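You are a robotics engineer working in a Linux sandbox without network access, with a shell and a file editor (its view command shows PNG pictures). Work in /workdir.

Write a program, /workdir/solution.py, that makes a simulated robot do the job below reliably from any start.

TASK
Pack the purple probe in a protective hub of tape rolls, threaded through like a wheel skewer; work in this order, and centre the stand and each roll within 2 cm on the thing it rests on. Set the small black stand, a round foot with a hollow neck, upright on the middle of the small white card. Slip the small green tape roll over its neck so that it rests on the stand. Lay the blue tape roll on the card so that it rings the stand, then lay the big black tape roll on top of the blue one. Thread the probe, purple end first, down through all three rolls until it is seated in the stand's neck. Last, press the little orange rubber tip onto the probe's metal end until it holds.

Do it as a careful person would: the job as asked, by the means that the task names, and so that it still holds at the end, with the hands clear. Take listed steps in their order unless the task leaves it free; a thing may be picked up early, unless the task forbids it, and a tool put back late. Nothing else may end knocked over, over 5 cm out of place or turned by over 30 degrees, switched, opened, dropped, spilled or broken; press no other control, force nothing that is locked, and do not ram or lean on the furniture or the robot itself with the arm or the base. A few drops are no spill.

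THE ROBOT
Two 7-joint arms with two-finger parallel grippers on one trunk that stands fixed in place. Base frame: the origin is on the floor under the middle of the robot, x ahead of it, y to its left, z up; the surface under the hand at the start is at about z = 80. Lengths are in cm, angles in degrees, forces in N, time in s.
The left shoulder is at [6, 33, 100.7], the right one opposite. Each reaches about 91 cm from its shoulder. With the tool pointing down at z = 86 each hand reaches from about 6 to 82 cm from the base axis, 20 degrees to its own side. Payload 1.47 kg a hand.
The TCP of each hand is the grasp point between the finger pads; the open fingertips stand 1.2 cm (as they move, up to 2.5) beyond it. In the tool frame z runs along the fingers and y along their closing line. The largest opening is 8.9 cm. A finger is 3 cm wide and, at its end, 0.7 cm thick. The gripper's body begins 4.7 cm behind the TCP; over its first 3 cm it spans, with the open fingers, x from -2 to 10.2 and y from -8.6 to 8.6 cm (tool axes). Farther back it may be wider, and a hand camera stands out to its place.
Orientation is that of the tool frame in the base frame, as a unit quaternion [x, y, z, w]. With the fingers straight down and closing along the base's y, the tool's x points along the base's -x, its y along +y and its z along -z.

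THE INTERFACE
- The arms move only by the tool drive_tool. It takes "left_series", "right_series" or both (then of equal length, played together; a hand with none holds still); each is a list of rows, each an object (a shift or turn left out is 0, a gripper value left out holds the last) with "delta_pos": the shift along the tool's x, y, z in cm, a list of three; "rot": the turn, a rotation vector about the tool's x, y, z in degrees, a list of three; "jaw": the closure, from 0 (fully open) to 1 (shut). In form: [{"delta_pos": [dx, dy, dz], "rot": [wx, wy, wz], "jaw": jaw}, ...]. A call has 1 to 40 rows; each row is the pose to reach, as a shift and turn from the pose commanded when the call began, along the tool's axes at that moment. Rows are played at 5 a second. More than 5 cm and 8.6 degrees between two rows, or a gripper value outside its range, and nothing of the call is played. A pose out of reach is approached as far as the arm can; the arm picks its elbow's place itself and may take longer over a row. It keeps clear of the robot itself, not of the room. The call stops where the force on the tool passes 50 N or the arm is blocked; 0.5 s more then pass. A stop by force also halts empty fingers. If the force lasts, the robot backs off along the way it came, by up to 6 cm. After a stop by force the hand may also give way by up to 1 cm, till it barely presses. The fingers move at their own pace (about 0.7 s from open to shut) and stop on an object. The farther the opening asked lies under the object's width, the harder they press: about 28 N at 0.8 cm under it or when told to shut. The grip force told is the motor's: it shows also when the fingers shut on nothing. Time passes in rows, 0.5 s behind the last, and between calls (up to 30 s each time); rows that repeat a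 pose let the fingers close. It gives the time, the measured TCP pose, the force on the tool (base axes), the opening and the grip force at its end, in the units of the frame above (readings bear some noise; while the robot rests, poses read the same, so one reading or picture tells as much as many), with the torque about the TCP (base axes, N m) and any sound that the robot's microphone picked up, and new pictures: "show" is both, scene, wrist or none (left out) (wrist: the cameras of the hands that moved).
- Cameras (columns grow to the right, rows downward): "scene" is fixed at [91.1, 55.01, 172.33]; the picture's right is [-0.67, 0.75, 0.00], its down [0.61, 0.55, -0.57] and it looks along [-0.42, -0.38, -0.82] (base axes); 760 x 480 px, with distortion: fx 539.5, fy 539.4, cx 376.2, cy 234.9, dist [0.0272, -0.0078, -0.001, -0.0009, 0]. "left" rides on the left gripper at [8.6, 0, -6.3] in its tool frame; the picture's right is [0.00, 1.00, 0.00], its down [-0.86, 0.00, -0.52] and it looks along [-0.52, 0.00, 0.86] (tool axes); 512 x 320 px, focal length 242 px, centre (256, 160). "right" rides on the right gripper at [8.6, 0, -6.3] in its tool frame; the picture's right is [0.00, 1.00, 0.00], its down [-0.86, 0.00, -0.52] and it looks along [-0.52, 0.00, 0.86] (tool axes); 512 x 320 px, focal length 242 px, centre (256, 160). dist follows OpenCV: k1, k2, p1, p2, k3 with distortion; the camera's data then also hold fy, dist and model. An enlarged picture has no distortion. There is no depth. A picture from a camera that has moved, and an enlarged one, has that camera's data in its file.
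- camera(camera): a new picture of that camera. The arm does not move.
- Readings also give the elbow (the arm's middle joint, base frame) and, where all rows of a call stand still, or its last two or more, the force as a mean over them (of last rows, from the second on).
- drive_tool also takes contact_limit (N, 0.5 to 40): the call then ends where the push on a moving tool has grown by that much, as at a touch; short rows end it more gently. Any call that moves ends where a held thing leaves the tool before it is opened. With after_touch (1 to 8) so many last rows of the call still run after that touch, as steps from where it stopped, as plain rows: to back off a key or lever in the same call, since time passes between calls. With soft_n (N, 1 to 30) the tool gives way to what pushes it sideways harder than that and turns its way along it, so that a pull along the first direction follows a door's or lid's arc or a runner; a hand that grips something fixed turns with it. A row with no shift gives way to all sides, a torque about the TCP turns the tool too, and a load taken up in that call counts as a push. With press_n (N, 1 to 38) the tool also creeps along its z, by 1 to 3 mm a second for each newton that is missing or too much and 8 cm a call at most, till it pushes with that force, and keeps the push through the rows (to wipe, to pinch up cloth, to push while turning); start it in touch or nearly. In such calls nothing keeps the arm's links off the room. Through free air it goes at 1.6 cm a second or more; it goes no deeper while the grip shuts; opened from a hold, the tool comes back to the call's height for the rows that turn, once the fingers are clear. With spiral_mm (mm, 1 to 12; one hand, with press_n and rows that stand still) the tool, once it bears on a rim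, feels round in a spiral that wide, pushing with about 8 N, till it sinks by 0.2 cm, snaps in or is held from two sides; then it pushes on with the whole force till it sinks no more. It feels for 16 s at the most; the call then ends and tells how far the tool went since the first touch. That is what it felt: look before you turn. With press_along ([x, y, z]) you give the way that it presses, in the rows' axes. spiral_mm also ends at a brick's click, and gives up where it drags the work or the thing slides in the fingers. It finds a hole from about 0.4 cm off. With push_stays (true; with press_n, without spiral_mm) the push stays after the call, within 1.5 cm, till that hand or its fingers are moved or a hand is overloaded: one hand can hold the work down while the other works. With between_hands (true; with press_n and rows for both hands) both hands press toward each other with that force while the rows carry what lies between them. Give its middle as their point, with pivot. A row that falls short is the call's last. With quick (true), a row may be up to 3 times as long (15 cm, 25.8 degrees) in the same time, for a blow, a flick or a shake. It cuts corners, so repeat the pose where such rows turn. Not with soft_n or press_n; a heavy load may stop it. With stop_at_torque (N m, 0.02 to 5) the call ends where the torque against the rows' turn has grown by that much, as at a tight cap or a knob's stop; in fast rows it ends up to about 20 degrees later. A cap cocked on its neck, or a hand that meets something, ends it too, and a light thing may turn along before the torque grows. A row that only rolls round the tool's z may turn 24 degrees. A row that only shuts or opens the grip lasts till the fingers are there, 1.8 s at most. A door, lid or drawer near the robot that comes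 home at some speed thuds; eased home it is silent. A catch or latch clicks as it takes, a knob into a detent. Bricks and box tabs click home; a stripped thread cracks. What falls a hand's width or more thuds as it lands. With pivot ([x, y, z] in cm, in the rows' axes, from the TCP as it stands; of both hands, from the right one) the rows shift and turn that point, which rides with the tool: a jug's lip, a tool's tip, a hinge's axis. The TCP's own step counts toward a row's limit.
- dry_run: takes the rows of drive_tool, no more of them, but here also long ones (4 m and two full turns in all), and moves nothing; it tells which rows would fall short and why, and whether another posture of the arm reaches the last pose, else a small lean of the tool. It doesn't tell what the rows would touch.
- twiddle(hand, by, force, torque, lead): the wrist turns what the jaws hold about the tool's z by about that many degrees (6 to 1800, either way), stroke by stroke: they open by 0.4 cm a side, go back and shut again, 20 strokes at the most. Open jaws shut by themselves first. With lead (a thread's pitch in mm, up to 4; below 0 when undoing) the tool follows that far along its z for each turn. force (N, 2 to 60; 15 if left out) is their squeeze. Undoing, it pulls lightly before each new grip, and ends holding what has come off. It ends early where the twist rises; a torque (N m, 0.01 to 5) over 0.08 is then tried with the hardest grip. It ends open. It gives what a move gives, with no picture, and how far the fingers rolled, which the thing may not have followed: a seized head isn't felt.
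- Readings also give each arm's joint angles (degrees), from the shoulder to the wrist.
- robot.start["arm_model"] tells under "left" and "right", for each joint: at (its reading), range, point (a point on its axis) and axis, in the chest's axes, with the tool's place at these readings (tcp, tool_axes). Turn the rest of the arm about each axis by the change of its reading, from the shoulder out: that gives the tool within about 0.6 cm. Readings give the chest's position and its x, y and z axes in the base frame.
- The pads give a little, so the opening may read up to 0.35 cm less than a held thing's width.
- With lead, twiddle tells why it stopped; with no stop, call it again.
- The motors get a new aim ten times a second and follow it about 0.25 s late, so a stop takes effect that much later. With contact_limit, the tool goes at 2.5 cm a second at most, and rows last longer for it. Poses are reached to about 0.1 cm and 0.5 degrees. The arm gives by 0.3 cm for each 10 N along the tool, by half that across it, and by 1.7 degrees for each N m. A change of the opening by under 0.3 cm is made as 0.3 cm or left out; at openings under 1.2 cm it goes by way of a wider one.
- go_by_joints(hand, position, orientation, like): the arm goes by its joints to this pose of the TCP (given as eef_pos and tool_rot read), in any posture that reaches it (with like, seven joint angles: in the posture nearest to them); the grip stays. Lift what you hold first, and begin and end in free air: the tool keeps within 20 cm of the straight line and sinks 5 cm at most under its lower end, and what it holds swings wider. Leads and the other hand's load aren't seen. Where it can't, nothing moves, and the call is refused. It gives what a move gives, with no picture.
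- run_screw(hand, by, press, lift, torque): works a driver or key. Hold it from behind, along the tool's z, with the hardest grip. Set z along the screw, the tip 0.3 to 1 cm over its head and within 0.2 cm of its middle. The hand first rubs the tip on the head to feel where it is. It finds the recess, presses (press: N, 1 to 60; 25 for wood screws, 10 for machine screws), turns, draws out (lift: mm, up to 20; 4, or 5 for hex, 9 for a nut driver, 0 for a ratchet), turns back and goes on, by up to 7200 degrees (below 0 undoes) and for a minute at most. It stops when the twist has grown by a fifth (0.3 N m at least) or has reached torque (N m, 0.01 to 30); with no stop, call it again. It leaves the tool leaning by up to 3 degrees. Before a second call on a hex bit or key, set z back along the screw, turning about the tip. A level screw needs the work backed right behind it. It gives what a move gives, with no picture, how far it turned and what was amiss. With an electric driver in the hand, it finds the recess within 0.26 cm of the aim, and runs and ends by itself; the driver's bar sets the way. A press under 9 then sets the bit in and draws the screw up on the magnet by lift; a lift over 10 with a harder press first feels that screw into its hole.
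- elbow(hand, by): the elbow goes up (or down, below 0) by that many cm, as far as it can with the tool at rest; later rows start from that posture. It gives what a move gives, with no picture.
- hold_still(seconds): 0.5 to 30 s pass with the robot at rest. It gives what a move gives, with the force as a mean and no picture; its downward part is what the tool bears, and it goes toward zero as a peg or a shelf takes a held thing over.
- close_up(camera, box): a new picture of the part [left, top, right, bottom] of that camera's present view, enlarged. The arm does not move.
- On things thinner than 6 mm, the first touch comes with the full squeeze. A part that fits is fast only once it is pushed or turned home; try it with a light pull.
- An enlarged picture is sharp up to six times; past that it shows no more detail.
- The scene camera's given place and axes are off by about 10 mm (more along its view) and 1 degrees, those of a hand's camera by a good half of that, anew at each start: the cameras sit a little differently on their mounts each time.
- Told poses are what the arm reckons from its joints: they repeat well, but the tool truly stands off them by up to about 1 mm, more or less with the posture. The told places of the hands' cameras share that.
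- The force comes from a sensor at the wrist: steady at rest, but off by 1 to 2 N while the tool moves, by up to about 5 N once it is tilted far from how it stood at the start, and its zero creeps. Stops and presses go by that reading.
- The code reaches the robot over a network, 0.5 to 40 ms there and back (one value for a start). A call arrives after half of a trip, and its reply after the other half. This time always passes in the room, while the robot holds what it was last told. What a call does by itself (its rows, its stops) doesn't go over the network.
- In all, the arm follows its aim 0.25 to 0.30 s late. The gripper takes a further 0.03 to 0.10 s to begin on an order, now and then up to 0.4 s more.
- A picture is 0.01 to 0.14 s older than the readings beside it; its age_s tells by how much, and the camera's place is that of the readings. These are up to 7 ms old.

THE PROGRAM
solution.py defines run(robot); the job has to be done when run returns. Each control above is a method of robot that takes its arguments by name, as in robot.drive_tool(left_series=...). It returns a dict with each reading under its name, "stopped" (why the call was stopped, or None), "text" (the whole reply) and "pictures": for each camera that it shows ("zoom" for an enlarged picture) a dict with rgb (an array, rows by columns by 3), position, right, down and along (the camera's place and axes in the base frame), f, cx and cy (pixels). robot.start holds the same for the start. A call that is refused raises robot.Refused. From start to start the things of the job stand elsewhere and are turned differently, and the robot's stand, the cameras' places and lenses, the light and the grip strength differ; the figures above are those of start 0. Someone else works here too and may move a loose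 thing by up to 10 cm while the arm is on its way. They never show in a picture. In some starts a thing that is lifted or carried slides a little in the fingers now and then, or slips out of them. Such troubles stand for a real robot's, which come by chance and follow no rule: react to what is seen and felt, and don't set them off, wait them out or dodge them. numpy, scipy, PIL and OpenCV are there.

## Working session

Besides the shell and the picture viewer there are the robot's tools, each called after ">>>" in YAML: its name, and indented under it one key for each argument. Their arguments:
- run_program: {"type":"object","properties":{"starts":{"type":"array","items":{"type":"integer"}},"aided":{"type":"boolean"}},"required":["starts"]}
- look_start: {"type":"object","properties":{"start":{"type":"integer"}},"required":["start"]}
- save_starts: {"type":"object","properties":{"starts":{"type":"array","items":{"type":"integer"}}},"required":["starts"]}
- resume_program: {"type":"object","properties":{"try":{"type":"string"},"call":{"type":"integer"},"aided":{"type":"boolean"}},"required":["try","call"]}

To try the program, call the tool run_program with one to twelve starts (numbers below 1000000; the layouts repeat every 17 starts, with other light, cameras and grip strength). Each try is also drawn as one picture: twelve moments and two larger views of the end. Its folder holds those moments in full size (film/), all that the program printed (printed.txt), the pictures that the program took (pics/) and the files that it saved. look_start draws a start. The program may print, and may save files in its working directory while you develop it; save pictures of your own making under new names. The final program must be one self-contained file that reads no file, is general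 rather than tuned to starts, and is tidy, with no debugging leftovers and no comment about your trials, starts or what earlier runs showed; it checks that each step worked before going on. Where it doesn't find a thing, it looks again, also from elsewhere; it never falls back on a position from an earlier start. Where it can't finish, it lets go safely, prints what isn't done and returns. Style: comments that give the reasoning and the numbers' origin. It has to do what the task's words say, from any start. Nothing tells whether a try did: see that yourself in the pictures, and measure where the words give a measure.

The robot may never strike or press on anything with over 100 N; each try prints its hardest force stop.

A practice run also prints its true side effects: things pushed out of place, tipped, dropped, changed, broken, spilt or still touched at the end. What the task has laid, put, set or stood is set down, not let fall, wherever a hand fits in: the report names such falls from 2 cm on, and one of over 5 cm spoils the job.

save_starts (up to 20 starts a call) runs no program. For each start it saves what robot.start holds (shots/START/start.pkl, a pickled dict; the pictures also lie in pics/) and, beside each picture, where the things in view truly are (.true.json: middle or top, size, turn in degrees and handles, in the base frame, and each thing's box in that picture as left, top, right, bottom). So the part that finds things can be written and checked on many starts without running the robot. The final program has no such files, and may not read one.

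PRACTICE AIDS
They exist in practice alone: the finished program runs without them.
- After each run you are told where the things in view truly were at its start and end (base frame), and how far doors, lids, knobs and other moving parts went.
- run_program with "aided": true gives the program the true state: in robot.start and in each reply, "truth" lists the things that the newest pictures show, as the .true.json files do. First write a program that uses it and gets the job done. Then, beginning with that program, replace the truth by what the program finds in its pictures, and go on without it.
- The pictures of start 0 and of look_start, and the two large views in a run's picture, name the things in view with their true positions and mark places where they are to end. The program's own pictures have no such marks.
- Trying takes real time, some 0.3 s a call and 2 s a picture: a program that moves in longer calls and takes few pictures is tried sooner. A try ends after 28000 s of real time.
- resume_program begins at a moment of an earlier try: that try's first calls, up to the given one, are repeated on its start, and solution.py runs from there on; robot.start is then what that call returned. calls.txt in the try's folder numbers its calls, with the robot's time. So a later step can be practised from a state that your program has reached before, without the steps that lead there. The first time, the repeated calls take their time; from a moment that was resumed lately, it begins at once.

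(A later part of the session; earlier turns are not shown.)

```bash
cd /workdir; grep -v "    mv" runs/012_start11/log.txt | cut -c1-170 | head -150
```

```text
   0.0 c2   fit v2 confirm card q 0.51 [48.82 13.07 80.04] tilt 0.0 moved [ 0.08 -0.04 -0.  ] ERR [-0.48  0.17  0.04] ttilt 0
   0.0 c2   fit v2 confirm card q 1.00 [49.07 12.91 79.43] tilt 0.4 moved [ 0.33 -0.2  -0.62] ERR [-0.23  0.01 -0.57] ttilt 0
   0.0 c2 > calibrate right
   0.0 c2 > park left
   6.0 c5 > park left
   8.1 c7 > park left
   9.7 c9 > park left
  13.4 c11 > park left
  17.1 c13 > park left
  18.5 c15 > park left
  20.6 c17    mount [ 0.23 -0.06 -1.28] [0.08 0.05 0.03] table 79.78
  20.6 c17 > calibrate left
  20.6 c17 > park right
  40.6 c29 > park right
  44.1 c33    mount [-0.19  0.6  -0.18] [-0.02  0.3   0.12] table 79.78
  47.5 c35 > find_fixtures 
  47.5 c35    knob [74.33 29.78 79.78]
  47.5 c37   fit v19 confirm stand q 0.94 [65.63 11.08 82.54] tilt 0.0 moved [0.03 0.01 0.01] ERR [ 0.23 -0.12 -0.16] ttilt 0
  47.5 c37   fit v19 confirm stand q 0.94 [65.61 11.13 82.71] tilt 0.2 moved [0.01 0.06 0.19] ERR [ 0.21 -0.07  0.01] ttilt 0
  47.5 c38   fit v20 confirm green roll q 1.00 [51.84 27.24 80.75] tilt 0.0 moved [ 0.02 -0.01  0.01] ERR [ 0.14 -0.16 -0.15] ttilt 0
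  47.5 c38   fit v20 confirm green roll q 1.00 [51.87 27.22 80.86] tilt 0.3 moved [ 0.05 -0.03  0.13] ERR [ 0.17 -0.18 -0.04] ttilt 0
  47.5 c39   fit v21 confirm blue roll q 0.81 [54.69 41.55 81.03] tilt 0.0 moved [ 0.01 -0.01  0.  ] ERR [ 0.09 -0.15 -0.17] ttilt 0
  47.5 c39   fit v21 confirm blue roll q 0.80 [54.69 41.53 81.06] tilt 0.1 moved [ 0.01 -0.02  0.03] ERR [ 0.09 -0.17 -0.14] ttilt 0
  47.5 c40   fit v22 confirm probe q 0.96 [ 45.84 -15.36  80.57] tilt 90.0 moved [-0.04  0.08 -0.  ] ERR [ 0.24 -0.36 -0.23] ttilt 90
  47.5 c40   fit v22 confirm probe q 0.92 [ 45.68 -15.81  80.12] tilt 87.8 moved [-0.21 -0.37 -0.45] ERR [ 0.08 -0.81 -0.68] ttilt 90
  47.5 c41   fit v23 confirm rubber tip q 1.00 [63.31 -7.25 80.86] tilt 0.0 moved [0.02 0.04 0.  ] ERR [ 0.31 -0.25 -0.24] ttilt 0
  47.5 c41   fit v23 confirm rubber tip q 1.00 [63.3  -7.14 80.99] tilt 0.3 moved [0.02 0.15 0.13] ERR [ 0.3  -0.14 -0.11] ttilt 0
  47.5 c41 > park left
  64.5 c45   fit v25 confirm black roll q 0.95 [ 43.1  -25.79  82.2 ] tilt 0.0 moved [-0.01  0.01  0.02] ERR [ 0.1   0.21 -0.2 ] ttilt 0
  64.5 c45   fit v25 confirm black roll q 0.96 [ 43.13 -25.77  82.29] tilt 0.2 moved [0.02 0.03 0.11] ERR [ 0.13  0.23 -0.11] ttilt 0
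  64.5 c45 > pick stand 
  64.5 c45 > plan_grasp stand 
  64.5 c45    grasp left [65.63 11.08 85.11] -255.0 [ 0.01  0.02 -0.  ] 5.5 cpu 1.0
  64.5 c45 > park right
  76.6 c49   fit v26 confirm stand q 0.88 [65.44 11.14 82.55] tilt 0.0 moved [-0.19  0.06  0.01] ERR [ 0.04 -0.06 -0.15] ttilt 0
  76.6 c49   fit v26 confirm stand q 0.88 [65.44 11.13 82.58] tilt 0.1 moved [-0.18  0.05  0.04] ERR [ 0.04 -0.07 -0.12] ttilt 0
  80.0 c51   fit v27 confirm stand q 0.90 [65.4  11.11 82.55] tilt 0.0 moved [-0.04 -0.03 -0.  ] ERR [-0.   -0.09 -0.15] ttilt 0
  80.0 c51   fit v27 confirm stand q 0.80 [65.37 11.2  82.48] tilt 0.9 moved [-0.06  0.06 -0.07] ERR [-0.03  0.   -0.22] ttilt 0
  80.0 c51 > grab left stand 
  86.9 c54    -> True
  86.9 c54 > set_down left card    
  86.9 c54 > plan_yaw left   
  86.9 c54    -> 105
  86.9 c54 > inspect_support left card 
  86.9 c54 > park right
  89.8 c56   fit v28 confirm card q 1.00 [49.26 12.92 79.83] tilt 0.4 moved [-0.06  0.07  0.  ] ERR [-0.04  0.02 -0.17] ttilt 0
  89.8 c56   fit v28 confirm card q 1.00 [49.27 12.92 79.83] tilt 0.1 moved [-0.05  0.07 -0.  ] ERR [-0.03  0.02 -0.17] ttilt 0
  95.5 c59 > release left
  98.6 c61 > rests_on stand card   
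  98.6 c62   fit v29 confirm stand q 0.92 [49.22 12.98 82.64] tilt 0.0 moved [0.01 0.11 0.  ] ERR [ 0.02 -0.02 -0.16] ttilt 0
  98.6 c62   fit v29 confirm stand q 0.93 [49.22 12.98 82.64] tilt 0.1 moved [0.01 0.1  0.  ] ERR [ 0.02 -0.02 -0.16] ttilt 0
  98.6 c62    -> True
  98.6 c62 > pick green roll 
  98.6 c62 > plan_grasp green roll 
  98.6 c62    grasp left [51.84 27.24 82.35] -255.0 [-0.01 -0.    0.  ] 8.9 cpu 0.3
 102.4 c65   fit v30 confirm green roll q 1.00 [51.71 27.36 80.77] tilt 0.0 moved [-0.13  0.12  0.03] ERR [ 0.01 -0.04 -0.13] ttilt 0
 102.4 c65   fit v30 confirm green roll q 1.00 [51.71 27.34 80.81] tilt 0.2 moved [-0.12  0.1   0.07] ERR [ 0.01 -0.06 -0.09] ttilt 0
 106.0 c67   fit v31 confirm green roll q 1.00 [51.71 27.35 80.78] tilt 0.0 moved [ 0.   -0.01  0.01] ERR [ 0.01 -0.05 -0.12] ttilt 0
 106.0 c67   fit v31 confirm green roll q 1.00 [51.71 27.35 80.79] tilt 0.1 moved [ 0.   -0.01  0.02] ERR [ 0.01 -0.05 -0.11] ttilt 0
 106.0 c67 > grab left green roll 
 112.3 c70    -> True
 112.3 c70 > set_down left stand    
 112.3 c70 > plan_yaw left   
 112.3 c70    -> 105
 112.3 c70 > inspect_support left stand 
 114.2 c72   fit v32 confirm stand q 0.89 [49.23 12.96 82.64] tilt 0.0 moved [ 0.01 -0.02 -0.  ] ERR [ 0.03 -0.04 -0.16] ttilt 0
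 114.2 c72   fit v32 confirm stand q 0.89 [49.23 12.96 82.63] tilt 0.1 moved [ 0.01 -0.02 -0.01] ERR [ 0.03 -0.04 -0.17] ttilt 0
 115.6 c74   fit v33 look_in_hand green roll q 0.98 [49.29 12.9  87.33] tilt 0.1 moved [ 0.01 -0.01  0.05] ERR [-0.01 -0.   -0.17] ttilt 0
 121.7 c76 > release left
 124.8 c78 > rests_on green roll stand   
 124.8 c79   fit v34 confirm green roll q 0.99 [49.23 13.   82.15] tilt 0.0 moved [0.03 0.05 0.01] ERR [ 0.03 -0.   -0.15] ttilt 0
 124.8 c79   fit v34 confirm green roll q 0.99 [49.24 12.98 82.18] tilt 0.3 moved [0.04 0.03 0.04] ERR [ 0.04 -0.02 -0.12] ttilt 0
 124.8 c79    -> True
 124.8 c79 > pick blue roll 
 124.8 c79 > plan_grasp blue roll 
 124.8 c79    grasp left [50.29 40.37 84.07] -255.00000000000003 [-0.  0. -0.] 4.0 cpu 0.5
 129.8 c82   fit v35 confirm blue roll q 1.00 [54.62 41.7  81.07] tilt 0.0 moved [-0.07  0.16  0.04] ERR [ 0.02  0.   -0.13] ttilt 0
 129.8 c82   fit v35 confirm blue roll q 1.00 [54.61 41.69 81.11] tilt 0.0 moved [-0.07  0.14  0.08] ERR [ 0.01 -0.01 -0.09] ttilt 0
 134.4 c84   fit v36 confirm blue roll q 1.00 [54.62 41.68 81.07] tilt 0.0 moved [ 0.   -0.02 -0.  ] ERR [ 0.02 -0.02 -0.13] ttilt 0
 134.4 c84   fit v36 confirm blue roll q 1.00 [54.62 41.69 81.07] tilt 0.1 moved [ 0.01 -0.02 -0.  ] ERR [ 0.02 -0.01 -0.13] ttilt 0
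 134.4 c84 > grab left blue roll 
 139.6 c87    -> True
 139.6 c87 > set_down left stand    
 139.6 c87 > plan_yaw left   
 139.6 c87    -> 105
 139.6 c87 > inspect_support left stand 
 139.6 c87 > park right
 143.6 c89   fit v37 confirm stand q 0.91 [49.2  12.99 82.64] tilt 0.0 moved [-0.03  0.03  0.  ] ERR [-0.   -0.01 -0.16] ttilt 0
 143.6 c89   fit v37 confirm stand q 0.91 [49.18 12.92 82.71] tilt 0.4 moved [-0.05 -0.04  0.08] ERR [-0.02 -0.08 -0.09] ttilt 0
 143.6 c89 > park right
 144.8 c91   fit v38 look_in_hand blue roll q 0.99 [49.17 13.01 87.7 ] tilt 0.5 moved [-0.01 -0.04 -0.03] ERR [-0.03  0.01 -0.2 ] ttilt 0
 150.9 c93 > release left
 153.8 c95 > rests_on blue roll stand   
 153.8 c96   fit v39 confirm blue roll q 0.98 [49.01 12.78 81.16] tilt 0.0 moved [-0.22 -0.13  0.02] ERR [ 0.01 -0.02 -0.14] ttilt 0
 153.8 c96   fit v39 confirm blue roll q 0.98 [49.01 12.78 81.17] tilt 0.2 moved [-0.22 -0.13  0.03] ERR [ 0.01 -0.02 -0.13] ttilt 0
 153.8 c96    -> True
 153.8 c96 > pick black roll 
 153.8 c96 > plan_grasp black roll 
 153.8 c96    grasp right [ 47.54 -26.98  84.58] -105.0 [ 0.01  0.   -0.  ] 4.2 cpu 0.6
 153.8 c96 > park left
 162.6 c101   fit v40 confirm black roll q 0.95 [ 43.04 -25.87  82.22] tilt 0.0 moved [-0.06 -0.08  0.02] ERR [ 0.04  0.13 -0.18] ttilt 0
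 162.6 c101   fit v40 confirm black roll q 0.95 [ 43.05 -25.87  82.24] tilt 0.1 moved [-0.05 -0.08  0.05] ERR [ 0.05  0.13 -0.16] ttilt 0
 166.8 c103   fit v41 confirm black roll q 0.95 [ 43.06 -25.89  82.24] tilt 0.0 moved [ 0.02 -0.01  0.02] ERR [ 0.06  0.11 -0.16] ttilt 0
 166.8 c103   fit v41 confirm black roll q 0.94 [ 43.06 -25.88  82.25] tilt 0.1 moved [ 0.02 -0.01  0.03] ERR [ 0.06  0.12 -0.15] ttilt 0
 166.8 c103 > grab right black roll 
 173.7 c106    -> True
 173.7 c106 > set_down right stand    
 173.7 c106 > plan_yaw right   
 173.7 c106    -> 255
 173.7 c106 > inspect_support right stand 
 173.7 c106 > park left
 178.8 c108   fit v42 confirm stand q 0.96 [49.41 13.12 82.65] tilt 0.0 moved [0.21 0.13 0.01] ERR [ 0.11  0.12 -0.15] ttilt 0
 178.8 c108   fit v42 confirm stand q 0.90 [49.39 13.33 82.85] tilt 2.3 moved [0.19 0.33 0.2 ] ERR [0.09 0.33 0.05] ttilt 0
 178.8 c108 > park left
 180.8 c110   fit v43 look_in_hand black roll q 0.94 [49.47 13.04 88.84] tilt 0.1 moved [-0.03 -0.03  0.  ] ERR [ 0.07  0.14 -0.16] ttilt 0
 186.0 c112 > release right
 189.2 c114 > rests_on black roll stand   
 189.2 c115   fit v44 confirm black roll q 0.95 [49.49 13.08 84.78] tilt 0.0 moved [ 0.07  0.03 -0.02] ERR [ 0.09  0.18 -0.22] ttilt 0
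 189.2 c115   fit v44 confirm black roll q 0.96 [49.48 13.08 84.76] tilt 0.1 moved [ 0.06  0.03 -0.04] ERR [ 0.08  0.18 -0.24] ttilt 0
 189.2 c115    -> True
 189.2 c115 > pick probe 
 189.2 c115 > plan_grasp probe 
 189.2 c115    grasp left [ 43.77 -15.37  82.83] 0.08001113674581006 [  0. -25.   0.] 4.0 cpu 0.0
 189.2 c115 > park right
 201.5 c120   fit v45 confirm probe q 0.87 [ 46.   -15.06  80.56] tilt 90.0 moved [ 0.16  0.3  -0.01] ERR [ 0.4  -0.06 -0.24] ttilt 90
 201.5 c120   fit v45 confirm probe q 0.88 [ 46.17 -15.06  80.45] tilt 90.1 moved [ 0.32  0.31 -0.12] ERR [ 0.57 -0.06 -0.35] ttilt 90
 204.5 c122   fit v46 confirm probe q 0.83 [ 46.02 -15.07  80.57] tilt 90.0 moved [ 0.01 -0.01  0.01] ERR [ 0.42 -0.07 -0.23] ttilt 90
 204.5 c122   fit v46 confirm probe q 0.84 [ 45.86 -15.07  80.69] tilt 89.5 moved [-0.14 -0.01  0.13] ERR [ 0.26 -0.07 -0.11] ttilt 90
 204.5 c122 > grab left probe 
 211.0 c125    -> True
 211.0 c125 > set_down left stand    
 211.0 c125 > plan_yaw left   
 211.0 c125    -> 75
 211.0 c125 > inspect_support left stand 
 217.3 c127   fit v47 confirm stand q 0.92 [49.29 12.8  82.66] tilt 0.0 moved [-0.13 -0.32  0.01] ERR [-0.01 -0.2  -0.14] ttilt 0
 217.3 c127   fit v47 confirm stand q 0.20 [48.4  14.38 79.7 ] tilt 29.8 moved [-1.01  1.26 -2.95] ERR [-0.9   1.38 -3.1 ] ttilt 0
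 218.7 c129   fit v48 look_in_hand probe q 0.70 [49.34 12.85 95.08] tilt 0.3 moved [0.04 0.07 0.48] ERR [ 0.04 -0.15 -0.02] ttilt 0
 218.7 c129   fit v48 look_in_hand probe q 0.70 [49.34 12.85 95.08] tilt 0.3 moved [0.04 0.07 0.48] ERR [ 0.04 -0.15 -0.02] ttilt 0
 218.7 c129   fit v48 look_in_hand probe q 0.68 [49.33 12.83 95.02] tilt 0.2 moved [-0.04 -0.21  0.56] ERR [ 0.03 -0.17 -0.08] ttilt 0
 218.7 c129   fit v48 look_in_hand probe q 0.44 [49.35 12.91 95.06] tilt 6.2 moved [0.1  0.33 0.26] ERR [ 0.05 -0.09 -0.04] ttilt 0
 218.7 c129   fit v48 look_in_hand probe q 0.51 [49.49 13.55 95.06] tilt 22.4 moved [0.03 0.2  0.72] ERR [ 0.19  0.55 -0.04] ttilt 0
 218.7 c129   fit v48 look_in_hand probe q 0.52 [49.21 12.35 95.3 ] tilt 20.3 moved [ 0.02 -0.    0.23] ERR [-0.09 -0.65  0.2 ] ttilt 0
 218.7 c129   fit v48 look_in_hand probe q 0.48 [49.37 12.96 94.58] tilt 2.4 moved [0.07 0.18 0.78] ERR [ 0.07 -0.04 -0.52] ttilt 0
 218.7 c129   fit v48 look_in_hand probe q 0.52 [49.33 13.09 94.48] tilt 7.8 moved [-0.04  0.06  0.82] ERR [ 0.03  0.09 -0.62] ttilt 0
 218.7 c129   fit v48 look_in_hand probe q 0.51 [49.41 13.13 94.42] tilt 5.6 moved [0.16 0.56 0.43] ERR [ 0.11  0.13 -0.68] ttilt 0
 218.7 c129   fit v48 look_in_hand probe q 0.50 [49.33 13.1  94.18] tilt 11.2 moved [-0.13 -0.25  0.63] ERR [ 0.03  0.1  -0.92] ttilt 0
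 218.7 c129   fit v48 look_in_hand probe q 0.56 [49.31 12.78 95.75] tilt 25.5 moved [0.12 0.43 1.48] ERR [ 0.01 -0.22  0.65] ttilt 0
 218.7 c129   fit v48 look_in_hand probe q 0.40 [49.33 12.88 93.71] tilt 3.4 moved [0.03 0.1  0.7 ] ERR [ 0.03 -0.12 -1.39] ttilt 0
 218.7 c129   fit v48 look_in_hand probe q 0.32 [49.37 13.27 93.67] tilt 7.7 moved [-0.    0.23  0.81] ERR [ 0.07  0.27 -1.43] ttilt 0
 218.7 c129   fit v48 look_in_hand probe q 0.43 [49.36 13.   93.97] tilt 4.0 moved [0.12 0.43 0.77] ERR [ 0.06 -0.   -1.13] ttilt 0
```

View /workdir/runs/012_start11/film.png

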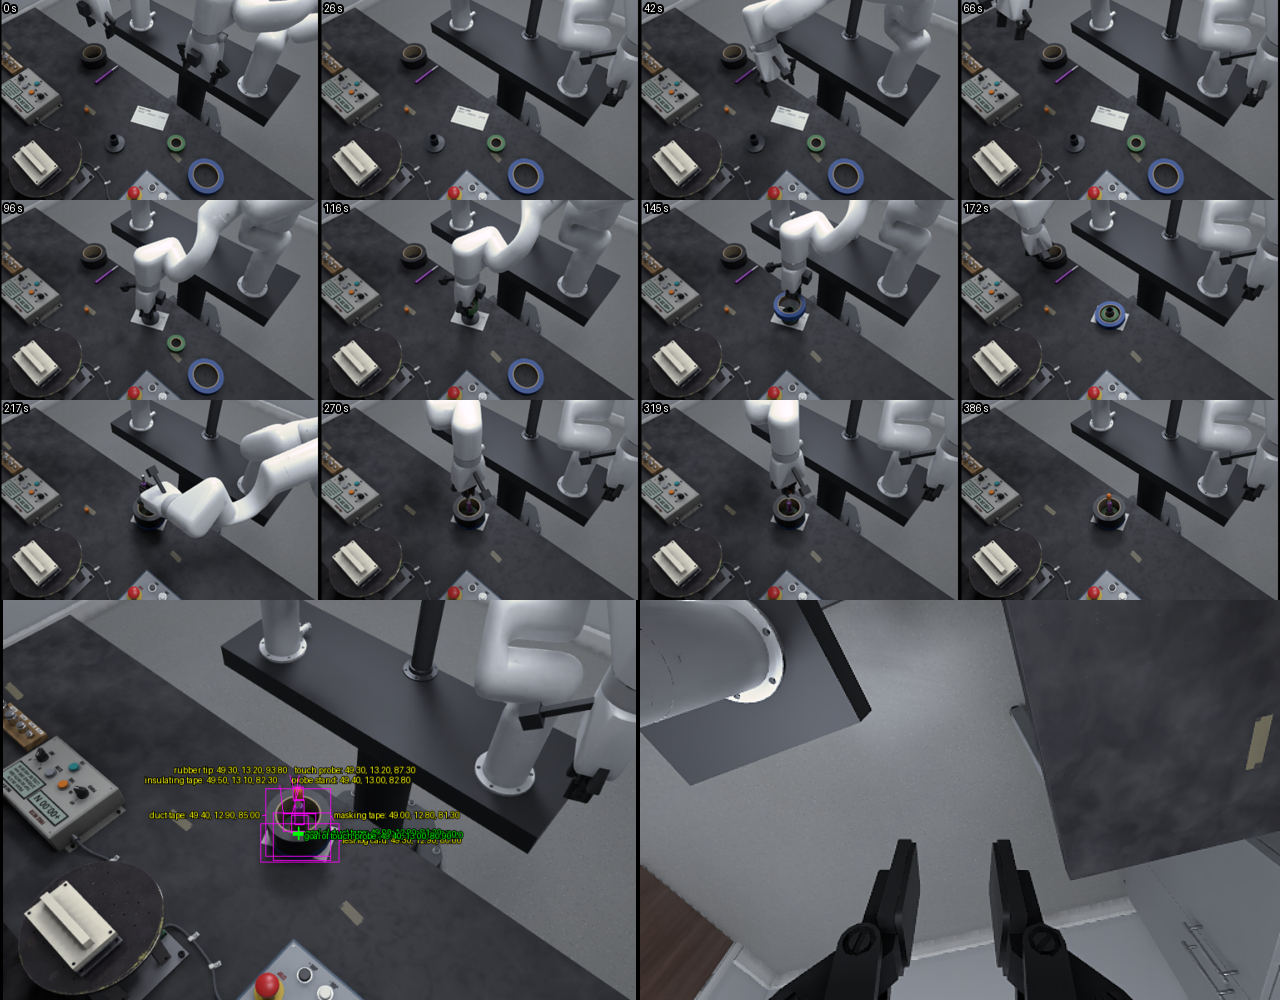

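```bash
cd /workdir; ls; ls runs; wc -l dev/src/*; cat dev/src/a_geometry.py dev/src/b_things.py
```

```text
dev
pics
runs
shots
solution.py
start0
002_start1
003_start13
004_start13
005_start7
006_start7
007_start7
008_start7
009_start7
010_start7
011_start11
011_start3
011_start7
012_start11
  114 dev/src/a_geometry.py
  120 dev/src/b_things.py
  150 dev/src/c_vision.py
   86 dev/src/d_spot.py
  209 dev/src/e_arm.py
  226 dev/src/f_cell.py
  326 dev/src/g_job.py
 1231 total
"""Pack the touch probe in a hub of tape rolls.

Every thing is found by fitting its outline to camera pictures. Each step of the job is a loop:
look, take the thing, look at it in the fingers, measure where it goes, set it down by feel, and
look whether it is there. Lengths are in cm, angles in degrees, forces in N.
"""
from itertools import product

import cv2
import numpy as np
from scipy.optimize import least_squares
from scipy.spatial.transform import Rotation

# ---------------------------------------------------------------------------- geometry

X, Y, UP = np.eye(3)
TOOL_DOWN = np.diag([-1.0, 1.0, -1.0])


def rot(vector):
    return cv2.Rodrigues(np.radians(np.asarray(vector, float)))[0]


def rotvec(R):
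    return Rotation.from_matrix(R).as_rotvec(degrees=True)


def norm(v):
    return np.linalg.norm(v, axis=-1)


def unit(v):
    return v / np.maximum(norm(v), 1e-9)[..., None]


def wrap(angle):
    return (angle + 180) % 360 - 180


def heading(v):
    return np.degrees(np.arctan2(v[1], v[0]))


def angle(a, b):
    return np.degrees(np.arctan2(norm(np.cross(a, b)), a @ b))


def swing(a, b):
    """The shortest turn that takes direction a to direction b."""
    return rot(unit(np.cross(a, b)) * angle(a, b))


def attitude(yaw, tilt=0.0):
    """Fingers down, then tilted about their closing line; above 0 the camera comes out on top."""
    return rot([0, 0, yaw]) @ TOOL_DOWN @ rot([0, tilt, 0])


def yaw_and_lean(R):
    """Split a tool orientation into attitude(yaw) and the rotation vector that follows it."""
    plumb = swing(R[:, 2], -UP) @ R
    return heading(plumb[:, 1]) - 90, rotvec(plumb.T @ R)


class Pose:
    """A place and an orientation. A thing's pose has its origin under it and z along its axis."""

    def __init__(self, p=(0, 0, 0), R=np.eye(3)):
        self.p, self.R = np.array(p, float), R

    def __matmul__(self, other):
        return Pose(self.to_world(other.p), self.R @ other.R)

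    def __add__(self, shift):
        return Pose(self.p + shift, self.R)

    @property
    def axis(self):
        return self.R[:, 2]

    @property
    def inverse(self):
        return Pose(-self.p @ self.R, self.R.T)

    def along(self, distance):
        return self.p + distance * self.axis

    def to_world(self, points):
        return points @ self.R.T + self.p

    def to_local(self, points):
        return (points - self.p) @ self.R


class Solid:
    """Boxes (two corners) and tubes about z (bottom, top, inner and outer radius) in one frame."""

    def __init__(self, boxes=(), tubes=()):
        self.boxes, self.tubes = [np.array(box, float) for box in boxes], tubes

    def distance(self, points):
        """How far each point lies outside; below 0 inside."""
        r, h = np.hypot(points[..., 0], points[..., 1]), points[..., 2]
        gaps = [np.maximum(low - points, points - high) for low, high in self.boxes]
        gaps += [np.stack([np.maximum(h0 - h, h - h1), np.maximum(r0 - r if r0 else -r1, r - r1)], -1)
                 for h0, h1, r0, r1 in self.tubes]
        return np.min([norm(np.maximum(g, 0)) + np.minimum(g.max(-1), 0) for g in gaps], axis=0)


def turned(profile, count=64):
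    """Points on the circles of a turned part, from (height, radius) pairs."""
    a = np.linspace(0, 2 * np.pi, count, endpoint=False)
    return np.vstack([np.c_[r * np.cos(a), r * np.sin(a), np.full(count, h)] for h, r in profile])


# ---------------------------------------------------------------------------- the things

# What stands out at an outline, from white-balanced red, green and blue. The glossy purple barrel
# darkens toward its edges, so its shade is a ratio.
SHADES = {
    "light": lambda r, g, b: (r + g + b) / 3,
    "dark": lambda r, g, b: -(r + g + b) / 3,
    "core": lambda r, g, b: r,
    "hole": lambda r, g, b: -r,
    "metal": lambda r, g, b: np.minimum(g, b),
    "green": lambda r, g, b: g - (r + b) / 2,
    "blue": lambda r, g, b: b - r,
    "purple": lambda r, g, b: 50 * np.tanh(6 * (np.minimum(r, b) - g) / (r + g + b + 30)),
    "orange": lambda r, g, b: r - np.maximum(g, b),
}

# Hues that mark a thing from afar, as ratios, so that they hold in any brightness.
HUES = {
    "purple": lambda r, g, b: np.minimum(r, b) > 1.25 * g + 4,
    "orange": lambda r, g, b: (r > 1.35 * g + 4) & (g > 1.25 * b),
    "red": lambda r, g, b: (r > 2 * g + 10) & (g < 1.25 * b + 5),
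}


BARREL = 9.3  # length of the probe's purple part


class Outline:
    """The convex hull of some points of a thing, as it appears in a picture.

    That shade is higher inside it; with the shade None it may be lighter or darker than what is
    around it. Below the height `root` it merges with the next part and shows no edge.
    """

    def __init__(self, points, shade, root=-1.0):
        self.points, self.shade, self.root = points, shade, root


class Grip:
    """How a thing is taken: the pads meet it `height` up its axis and `offset` beside it, where it
    is `width` thick. The fingers come at it opened to `opening`, at one of the `tilts`."""

    def __init__(self, height, width, opening, offset=0.0, tilts=(0,)):
        self.height, self.width, self.opening, self.offset, self.tilts = height, width, opening, offset, tilts


class Thing:
    """A thing's shape, and where it was last seen.

    Each ring is (radius, shade, weight): a circle on its top by which it is picked out from afar.
    """

    def __init__(self, name, solid, outlines, rings=(), grip=None):
        self.name, self.solid, self.outlines, self.rings, self.grip = name, solid, outlines, rings, grip
        self.points = np.vstack([outline.points for outline in outlines])
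        self.height = self.points[:, 2].max()
        self.radius = norm(self.points[:, :2]).max()
        self.skin = turned([(h, r) for h0, h1, _, r in solid.tubes
                            for h in np.linspace(h0, h1, int(h1 - h0) + 2)], 20) if solid.tubes else None
        self.pose = None

    def middle(self, pose=None):
        return (pose or self.pose).along(self.height / 2)

    def top(self):
        return self.pose.along(self.height)


def tape_roll(name, height, bore, radius, shade, grip):
    core = bore + 0.31
    outlines = [Outline(turned([(height, bore)]), "hole"), Outline(turned([(height, core)]), "core"),
                Outline(turned([(0, radius), (height, radius)]), shade)]
    # Only the want of blue outside its core tells the black roll from the blue one.
    tape = [(radius, shade, 1), (core, shade, -1)] if shade else [(core, "blue", 1)]
    return Thing(name, Solid(tubes=[(0, height, bore, radius)]), outlines,
                 [(bore, "hole", 1), (core, "core", 1)] + tape, grip)


def make_things():
    """The sizes were measured on the parts; the card is a 5 x 3 inch index card."""
    corners = np.array([[x, y, 0.1] for x in (-6.36, 6.36) for y in (-3.82, 3.82)])
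    card = Thing("card", Solid(boxes=[[(-6.35, -3.81, 0), (6.35, 3.81, 0.1)]]), [Outline(corners, "light")])
    # The stand may be near the turntable or at arm's length, so the hand may lean in to it.
    stand = Thing("stand", Solid(tubes=[(0, 1.0, 0, 3.4), (1.0, 5.5, 1.0, 1.35)]),
                  [Outline(turned([(5.5, 0.99)]), "dark"),
                   Outline(turned([(1.4, 1.34), (5.42, 1.34), (5.5, 1.26)]), None, root=1.5),
                   Outline(turned([(0, 3.39), (1.03, 3.39)]), None)],
                  [(1.0, "dark", 1)], Grip(4.0, 2.7, 5.5, tilts=(0, -15, -25, -35)))
    green = tape_roll("green roll", 1.9, 1.72, 3.1, "green", Grip(1.65, 6.2, 8.9))
    # The big rolls are wider than the hand opens and are taken by the wall. The blue one is held
    # by its upper 0.7 cm only, since the inner finger can go no lower than the green roll's top.
    blue = tape_roll("blue roll", 2.5, 3.79, 5.6, "blue", Grip(2.95, 2.05, 4.0, offset=4.55))
    black = tape_roll("black roll", 4.8, 3.78, 5.75, None, Grip(3.45, 2.2, 4.2, offset=4.6))
    # The probe is held high on its barrel, which keeps the fingers over the rolls once it is seated.
    probe = Thing("probe", Solid(tubes=[(0, BARREL, 0, 0.8), (BARREL, 12.8, 0, 0.5)]),
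                  [Outline(turned([(11.9, 0.39), (12.7, 0.39), (12.8, 0.3)]), "metal", root=12.0),
                   Outline(turned([(BARREL, 0.49), (11.75, 0.49)]), "metal", root=BARREL + 0.1),
                   Outline(turned([(0, 0.72), (0.08, 0.79), (BARREL - 0.2, 0.79), (BARREL, 0.62)]), "purple")],
                  grip=Grip(8.1, 1.6, 4.0, tilts=(65, 50, 35)))
    dome = [(1.38 + 0.78 * np.sin(a), 0.1 + 0.7 * np.cos(a)) for a in np.linspace(0, np.pi / 2, 10)]
    tip = Thing("rubber tip", Solid(tubes=[(0, 2.2, 0, 0.8)]),
                [Outline(turned([(0, 0.78), (0.09, 0.8)] + dome), "orange")], grip=Grip(1.5, 1.55, 3.5))
    return card, stand, green, blue, black, probe, tip


# What is built onto the bench, measured from the point of the bench top under the red stop knob:
# the knob, its control box, the turntable with its frame and test piece, the meter, the weights,
# the sample bars, and whatever stands farther back.
KNOB_HEIGHT = 8.6
FIXTURES = [
    (Solid(tubes=[(0, 9.6, 0, 2.2)],
           boxes=[[(-7.8, -3.4, 0), (9.2, 21.6, 6.0)], [(-3, 3, 0), (9.2, 21.6, 7.2)],
                  [(3.7, -35, 0), (20, -15, 1.5)], [(7.5, -31, 0), (18, -19, 17)],
                  [(-8.3, -69.5, 0), (7, -48.9, 6.0)], [(-5.5, -68, 0), (7, -50, 7.2)],
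                  [(-8, -98, 0), (-2.5, -74.5, 7.5)], [(-7, 27.5, 0), (3, 62, 4.5)],
                  [(18, -120, 0), (60, 80, 40)]]), Pose()),
    (Solid(tubes=[(9.8, 12, 0, 11.2)]), Pose([11.1, -24.9, 0])),
]
```

```bash
cd /workdir; cat dev/src/c_vision.py dev/src/d_spot.py
```

```text
# ---------------------------------------------------------------------------- seeing


def white_balance(rgb):
    """Gains that make the picture's commonest hue, the grey of bench and floor, neutral."""
    pixels = rgb.reshape(-1, 3).astype(np.float32)
    pixels = pixels[(pixels.min(1) > 25) & (pixels.max(1) < 200)]
    return 1 / np.median(pixels / pixels.mean(1, keepdims=True), axis=0)


class Camera:
    """A pinhole camera, whose frame has the picture's right, down and along as axes.

    `blockers` are the solids that may hide things from it, each with its pose.
    """

    def __init__(self, pose, picture, blockers=()):
        self.pose, self.blockers = pose, blockers
        self.focal = picture["f"]
        self.centre = np.array([picture["cx"], picture["cy"]]) - 0.5
        self.size = np.array(picture["rgb"].shape[1::-1])

    def project(self, points):
        local = self.pose.to_local(points)
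        return self.centre + self.focal * local[..., :2] / np.maximum(local[..., 2:], 0.5)

    def scale(self, points):
        """Pixels per cm at these points."""
        return self.focal / np.maximum(self.pose.to_local(points)[..., 2], 0.5)

    def rays(self, pixels):
        flat = (pixels - self.centre) / self.focal
        return np.concatenate([flat, np.ones_like(flat[..., :1])], -1) @ self.pose.R.T

    def on_level(self, pixels, z):
        rays = self.rays(pixels)
        return self.pose.p + rays * (z - self.pose.p[2]) / np.minimum(rays[..., 2:], -1e-3)

    def shows(self, points, but=None):
        """Which points lie in the picture with nothing but that solid in front of them."""
        pixels = self.project(points)
        shown = np.all((pixels > 3) & (pixels < self.size - 4), axis=-1)
        steps = np.geomspace(0.1, 0.8 * norm(self.pose.p - points[0]), 60)[:, None]
        sight = points[:, None] + unit(self.pose.p - points)[:, None] * steps
        for solid, pose in self.blockers:
            if solid is not but:
                shown &= solid.distance(pose.to_local(sight)).min(1) > 0.03
        return shown


def told_pose(picture):
    axes = np.column_stack([picture[name] for name in ("right", "down", "along")])
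    return Pose(picture["position"], Rotation.from_matrix(axes).as_matrix())


class View(Camera):
    """A picture with its camera; `mount` is where the camera truly is, seen from its told pose."""

    def __init__(self, picture, gains, mount=Pose(), blockers=()):
        self.told = told_pose(picture)
        super().__init__(self.told @ mount, picture, blockers)
        self.rgb = picture["rgb"].astype(np.float32) * gains
        self.shades = {}

    def shade(self, name):
        """That shade over the whole picture, and the grain of its slope."""
        if name not in self.shades:
            image = cv2.GaussianBlur(SHADES[name](*cv2.split(self.rgb)), (0, 0), 0.8)
            self.shades[name] = image, 0.15 + 1.5 * np.median(np.abs(np.diff(image)))
        return self.shades[name]


def sample(image, pixels):
    return cv2.remap(image, pixels.astype(np.float32), None, cv2.INTER_LINEAR,
                     borderMode=cv2.BORDER_REPLICATE)


def trace(view, points, count=72):
    """Places spread evenly round the hull of the points as seen, and its outward normals."""
    hull = points[cv2.convexHull(view.project(points).astype(np.float32), returnPoints=False)[:, 0]]
    hull = np.vstack([hull, hull[:1]])
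    steps = np.diff(view.project(hull), axis=0)
    run = np.r_[0, np.cumsum(norm(steps))]
    at = (np.arange(count) + 0.5) * run[-1] / count
    side = np.clip(np.searchsorted(run, at) - 1, 0, max(len(steps) - 1, 0))
    places = np.column_stack([np.interp(at, run, coordinate) for coordinate in hull.T])
    return places, unit(steps[side])[:, ::-1] * [1, -1]


def find_edges(thing, pose, view, reach):
    """Look up to `reach` to both sides of the thing's outlines for the steepest edge.

    Gives, for each place that is in view: the place, the normal of the plane through the camera
    and the edge, the pixels per cm there, and how far the edge stands out of the grain (0 to 1).
    """
    found = []
    for outline in thing.outlines:
        places, normals = trace(view, pose.to_world(outline.points))
        shown = view.shows(places, but=thing.solid) & (pose.to_local(places)[:, 2] > outline.root)
        if not shown.any():
            continue
        places, normals = places[shown], normals[shown]
        image, grain = view.shade(outline.shade or "light")
        pixels, scale, tangents = view.project(places), view.scale(places), normals[:, ::-1] * [1, -1]
        step = np.maximum(reach * scale / 14, 0.25)
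        offsets = np.arange(-15, 16) * step[:, None]
        lines = pixels[:, None] + offsets[..., None] * normals[:, None]
        profile = np.mean([sample(image, lines + k * tangents[:, None]) for k in (-1.5, 0, 1.5)], axis=0)
        fall = (profile[:, :-2] - profile[:, 2:]) / np.minimum(2 * step, 2)[:, None]
        fall = np.maximum(fall, 0) if outline.shade else np.abs(fall)
        peak = np.argmax(fall * np.hanning(41)[6:-6], axis=1)[:, None]
        near = np.abs(np.arange(29) - peak) * step[:, None] <= np.maximum(step, 1.5)[:, None]
        height = np.take_along_axis(fall, peak, 1)
        crest = np.maximum(fall - 0.5 * height, 0) * near + 1e-9
        edge = pixels + normals * ((crest * offsets[:, 1:-1]).sum(1) / crest.sum(1))[:, None]
        planes = unit(np.cross(view.rays(edge), view.rays(edge + tangents)))
        found.append((places, planes, scale, np.clip(height[:, 0] / grain / 2 - 0.75, 0, 1)))
    return [np.concatenate(part) for part in zip(*found)] or [np.zeros((0, 3))] * 2 + [np.zeros(0)] * 2


def fit(thing, seed, views, slack, reach=0.6, axes=np.eye(3)):
    """Move the thing from the seed pose till its outlines lie on the edges in the views.

    `slack` tells how far the seed may be off: three shifts and three turns about `axes`. Gives the
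    pose, and the share of the outline in view that has an edge on it.
    """
    basis = np.kron(np.eye(2), axes) * np.r_[slack[:3], np.radians(slack[3:])]
    pivot, change, pose = thing.middle(seed), np.zeros(6), seed
    for width in np.geomspace(reach, 0.1, 6):
        edges = [find_edges(thing, pose, view, width) for view in views]
        places, planes, scale, clear = (np.concatenate(part) for part in zip(*edges))
        if len(places) < 15 * len(views):
            return seed, 0.0
        eyes = np.concatenate([np.tile(view.pose.p, (len(e[0]), 1)) for view, e in zip(views, edges)])
        misses = np.sum(planes * (places - eyes), axis=1)
        slopes = np.c_[planes, np.cross(places - thing.middle(pose), planes)] @ basis
        misses -= slopes @ change
        tolerance = np.maximum(0.3 * width, 0.8 / scale)
        # Neighbouring places err together, so each counts as if it were 0.4 mm and a pixel off.
        trust = clear / (0.04 ** 2 + 1 / scale ** 2)
        for _ in range(4):
            weights = trust / (1 + ((misses + slopes @ change) / tolerance) ** 2) ** 2
            change = -np.linalg.solve(slopes.T * weights @ slopes + np.eye(6), slopes.T * weights @ misses)
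        motion = basis @ change
        turn = rot(np.degrees(motion[3:]))
        pose = Pose(pivot + motion[:3] + turn @ (seed.p - pivot), turn @ seed.R)
    on_edge = np.abs(misses + slopes @ change) < np.maximum(0.06, 1 / scale)
    return pose, float(np.mean(clear * on_edge))


def level_grid(low, high, z, cell):
    xs, ys = np.meshgrid(np.arange(low[0], high[0], cell), np.arange(low[1], high[1], cell))
    return np.dstack([xs, ys, np.full_like(xs, z)])


def from_above(view, shade, grid):
    """A shade redrawn on a level grid, with grain 0 and no slope where the picture doesn't reach."""
    pixels = view.project(grid)
    inside = np.all((pixels > 0) & (pixels < view.size - 1), axis=-1)
    if not inside.any():
        return np.zeros(inside.shape, np.float32), inside
    spacing = norm(grid[0, 1] - grid[0, 0]) * np.median(view.scale(grid[inside]))
    return sample(cv2.GaussianBlur(view.shade(shade)[0], (0, 0), 0.35 * spacing), pixels), inside


def ring_seeds(thing, view, low, high, z):
    """Upright poses on level z where the slopes of the picture point the way of the thing's rings."""
    cell = 0.2
    grid = level_grid(low - thing.radius, high + thing.radius, z + thing.height, cell)
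    score = 0
    for radius, shade, weight in thing.rings:
        image, inside = from_above(view, shade, grid)
        down_y, down_x = -np.array(np.gradient(image)) * inside
        steepness = np.hypot(down_x, down_y) + 1.5
        reach = int(radius / cell) + 2
        dy, dx = np.mgrid[-reach:reach + 1, -reach:reach + 1]
        band = np.maximum(1 - np.abs(np.hypot(dx, dy) - radius / cell), 0)
        band /= band.sum() * np.maximum(np.hypot(dx, dy), 1)
        score += weight * (cv2.filter2D(down_x / steepness, -1, band * dx)
                           + cv2.filter2D(down_y / steepness, -1, band * dy))
    peaks = (score == cv2.dilate(score, np.ones((11, 11)))) & (score > 0.25)
    places = grid[peaks][np.argsort(-score[peaks])]
    return [Pose(p - thing.height * UP) for p in places if np.all((p[:2] > low) & (p[:2] < high))]


def patches(view, hue, z, least, most):
    """Patches of that hue with an area between the bounds, as points on level z, largest first."""
    mask = HUES[hue](*cv2.split(cv2.GaussianBlur(view.rgb, (0, 0), 0.8))).astype(np.uint8)
    count, labels = cv2.connectedComponents(cv2.morphologyEx(mask, cv2.MORPH_CLOSE, np.ones((3, 3))))
    found = []
    for label in np.flatnonzero(np.bincount(labels.ravel(), minlength=count)[1:] > 12) + 1:
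        points = view.on_level(np.argwhere(labels == label)[:, ::-1], z)
        area = np.sum(view.scale(points) ** -2.0)
        if least < area < most:
            found.append((area, points))
    return [points for _, points in sorted(found, key=lambda item: -item[0])]


def lying(middle, direction, thing):
    axis = rot([0, 0, direction]) @ X
    return Pose(middle - thing.height / 2 * axis, swing(UP, axis))


def probe_seeds(probe, view, z):
    """The probe lying along each purple patch, either way round, with a barrel end at a patch end."""
    seeds = []
    for points in patches(view, "purple", z + probe.radius, 3, 30):
        middle = points.mean(0)
        line = np.linalg.svd(points - middle, full_matrices=False)[2][0]
        for axis in (line, -line):
            ends = np.percentile((points - middle) @ axis, [0.5, 99.5])
            seeds.append(lying(middle + (ends.mean() + (probe.height - BARREL) / 2) * axis, heading(axis), probe))
    return seeds


def tip_seeds(tip, view, z):
    return [Pose(points.mean(0) - UP) for points in patches(view, "orange", z + 1, 1, 5)]


def card_seeds(view, low, high, z):
    """Light rectangles of the card's size. The higher cuts part it from the floor behind it."""
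    cell = 0.2
    grid = level_grid(low - 8, high + 8, z, cell)
    image, inside = from_above(view, "light", grid)
    seeds = []
    for cut in np.linspace(*np.percentile(image[inside], [20, 99.8]), 7)[2:-1] if inside.any() else []:
        white = (inside & (image > cut)).astype(np.uint8)
        for contour in cv2.findContours(white, cv2.RETR_EXTERNAL, cv2.CHAIN_APPROX_NONE)[0]:
            middle, (length, width), turn = cv2.minAreaRect(contour)
            if length < width:
                length, width, turn = width, length, turn + 90
            if abs(length * cell - 12.7) < 1.2 and abs(width * cell - 7.6) < 1.2:
                seeds.append(Pose(grid[0, 0] + cell * np.r_[middle, 0], rot([0, 0, turn])))
    return seeds
```

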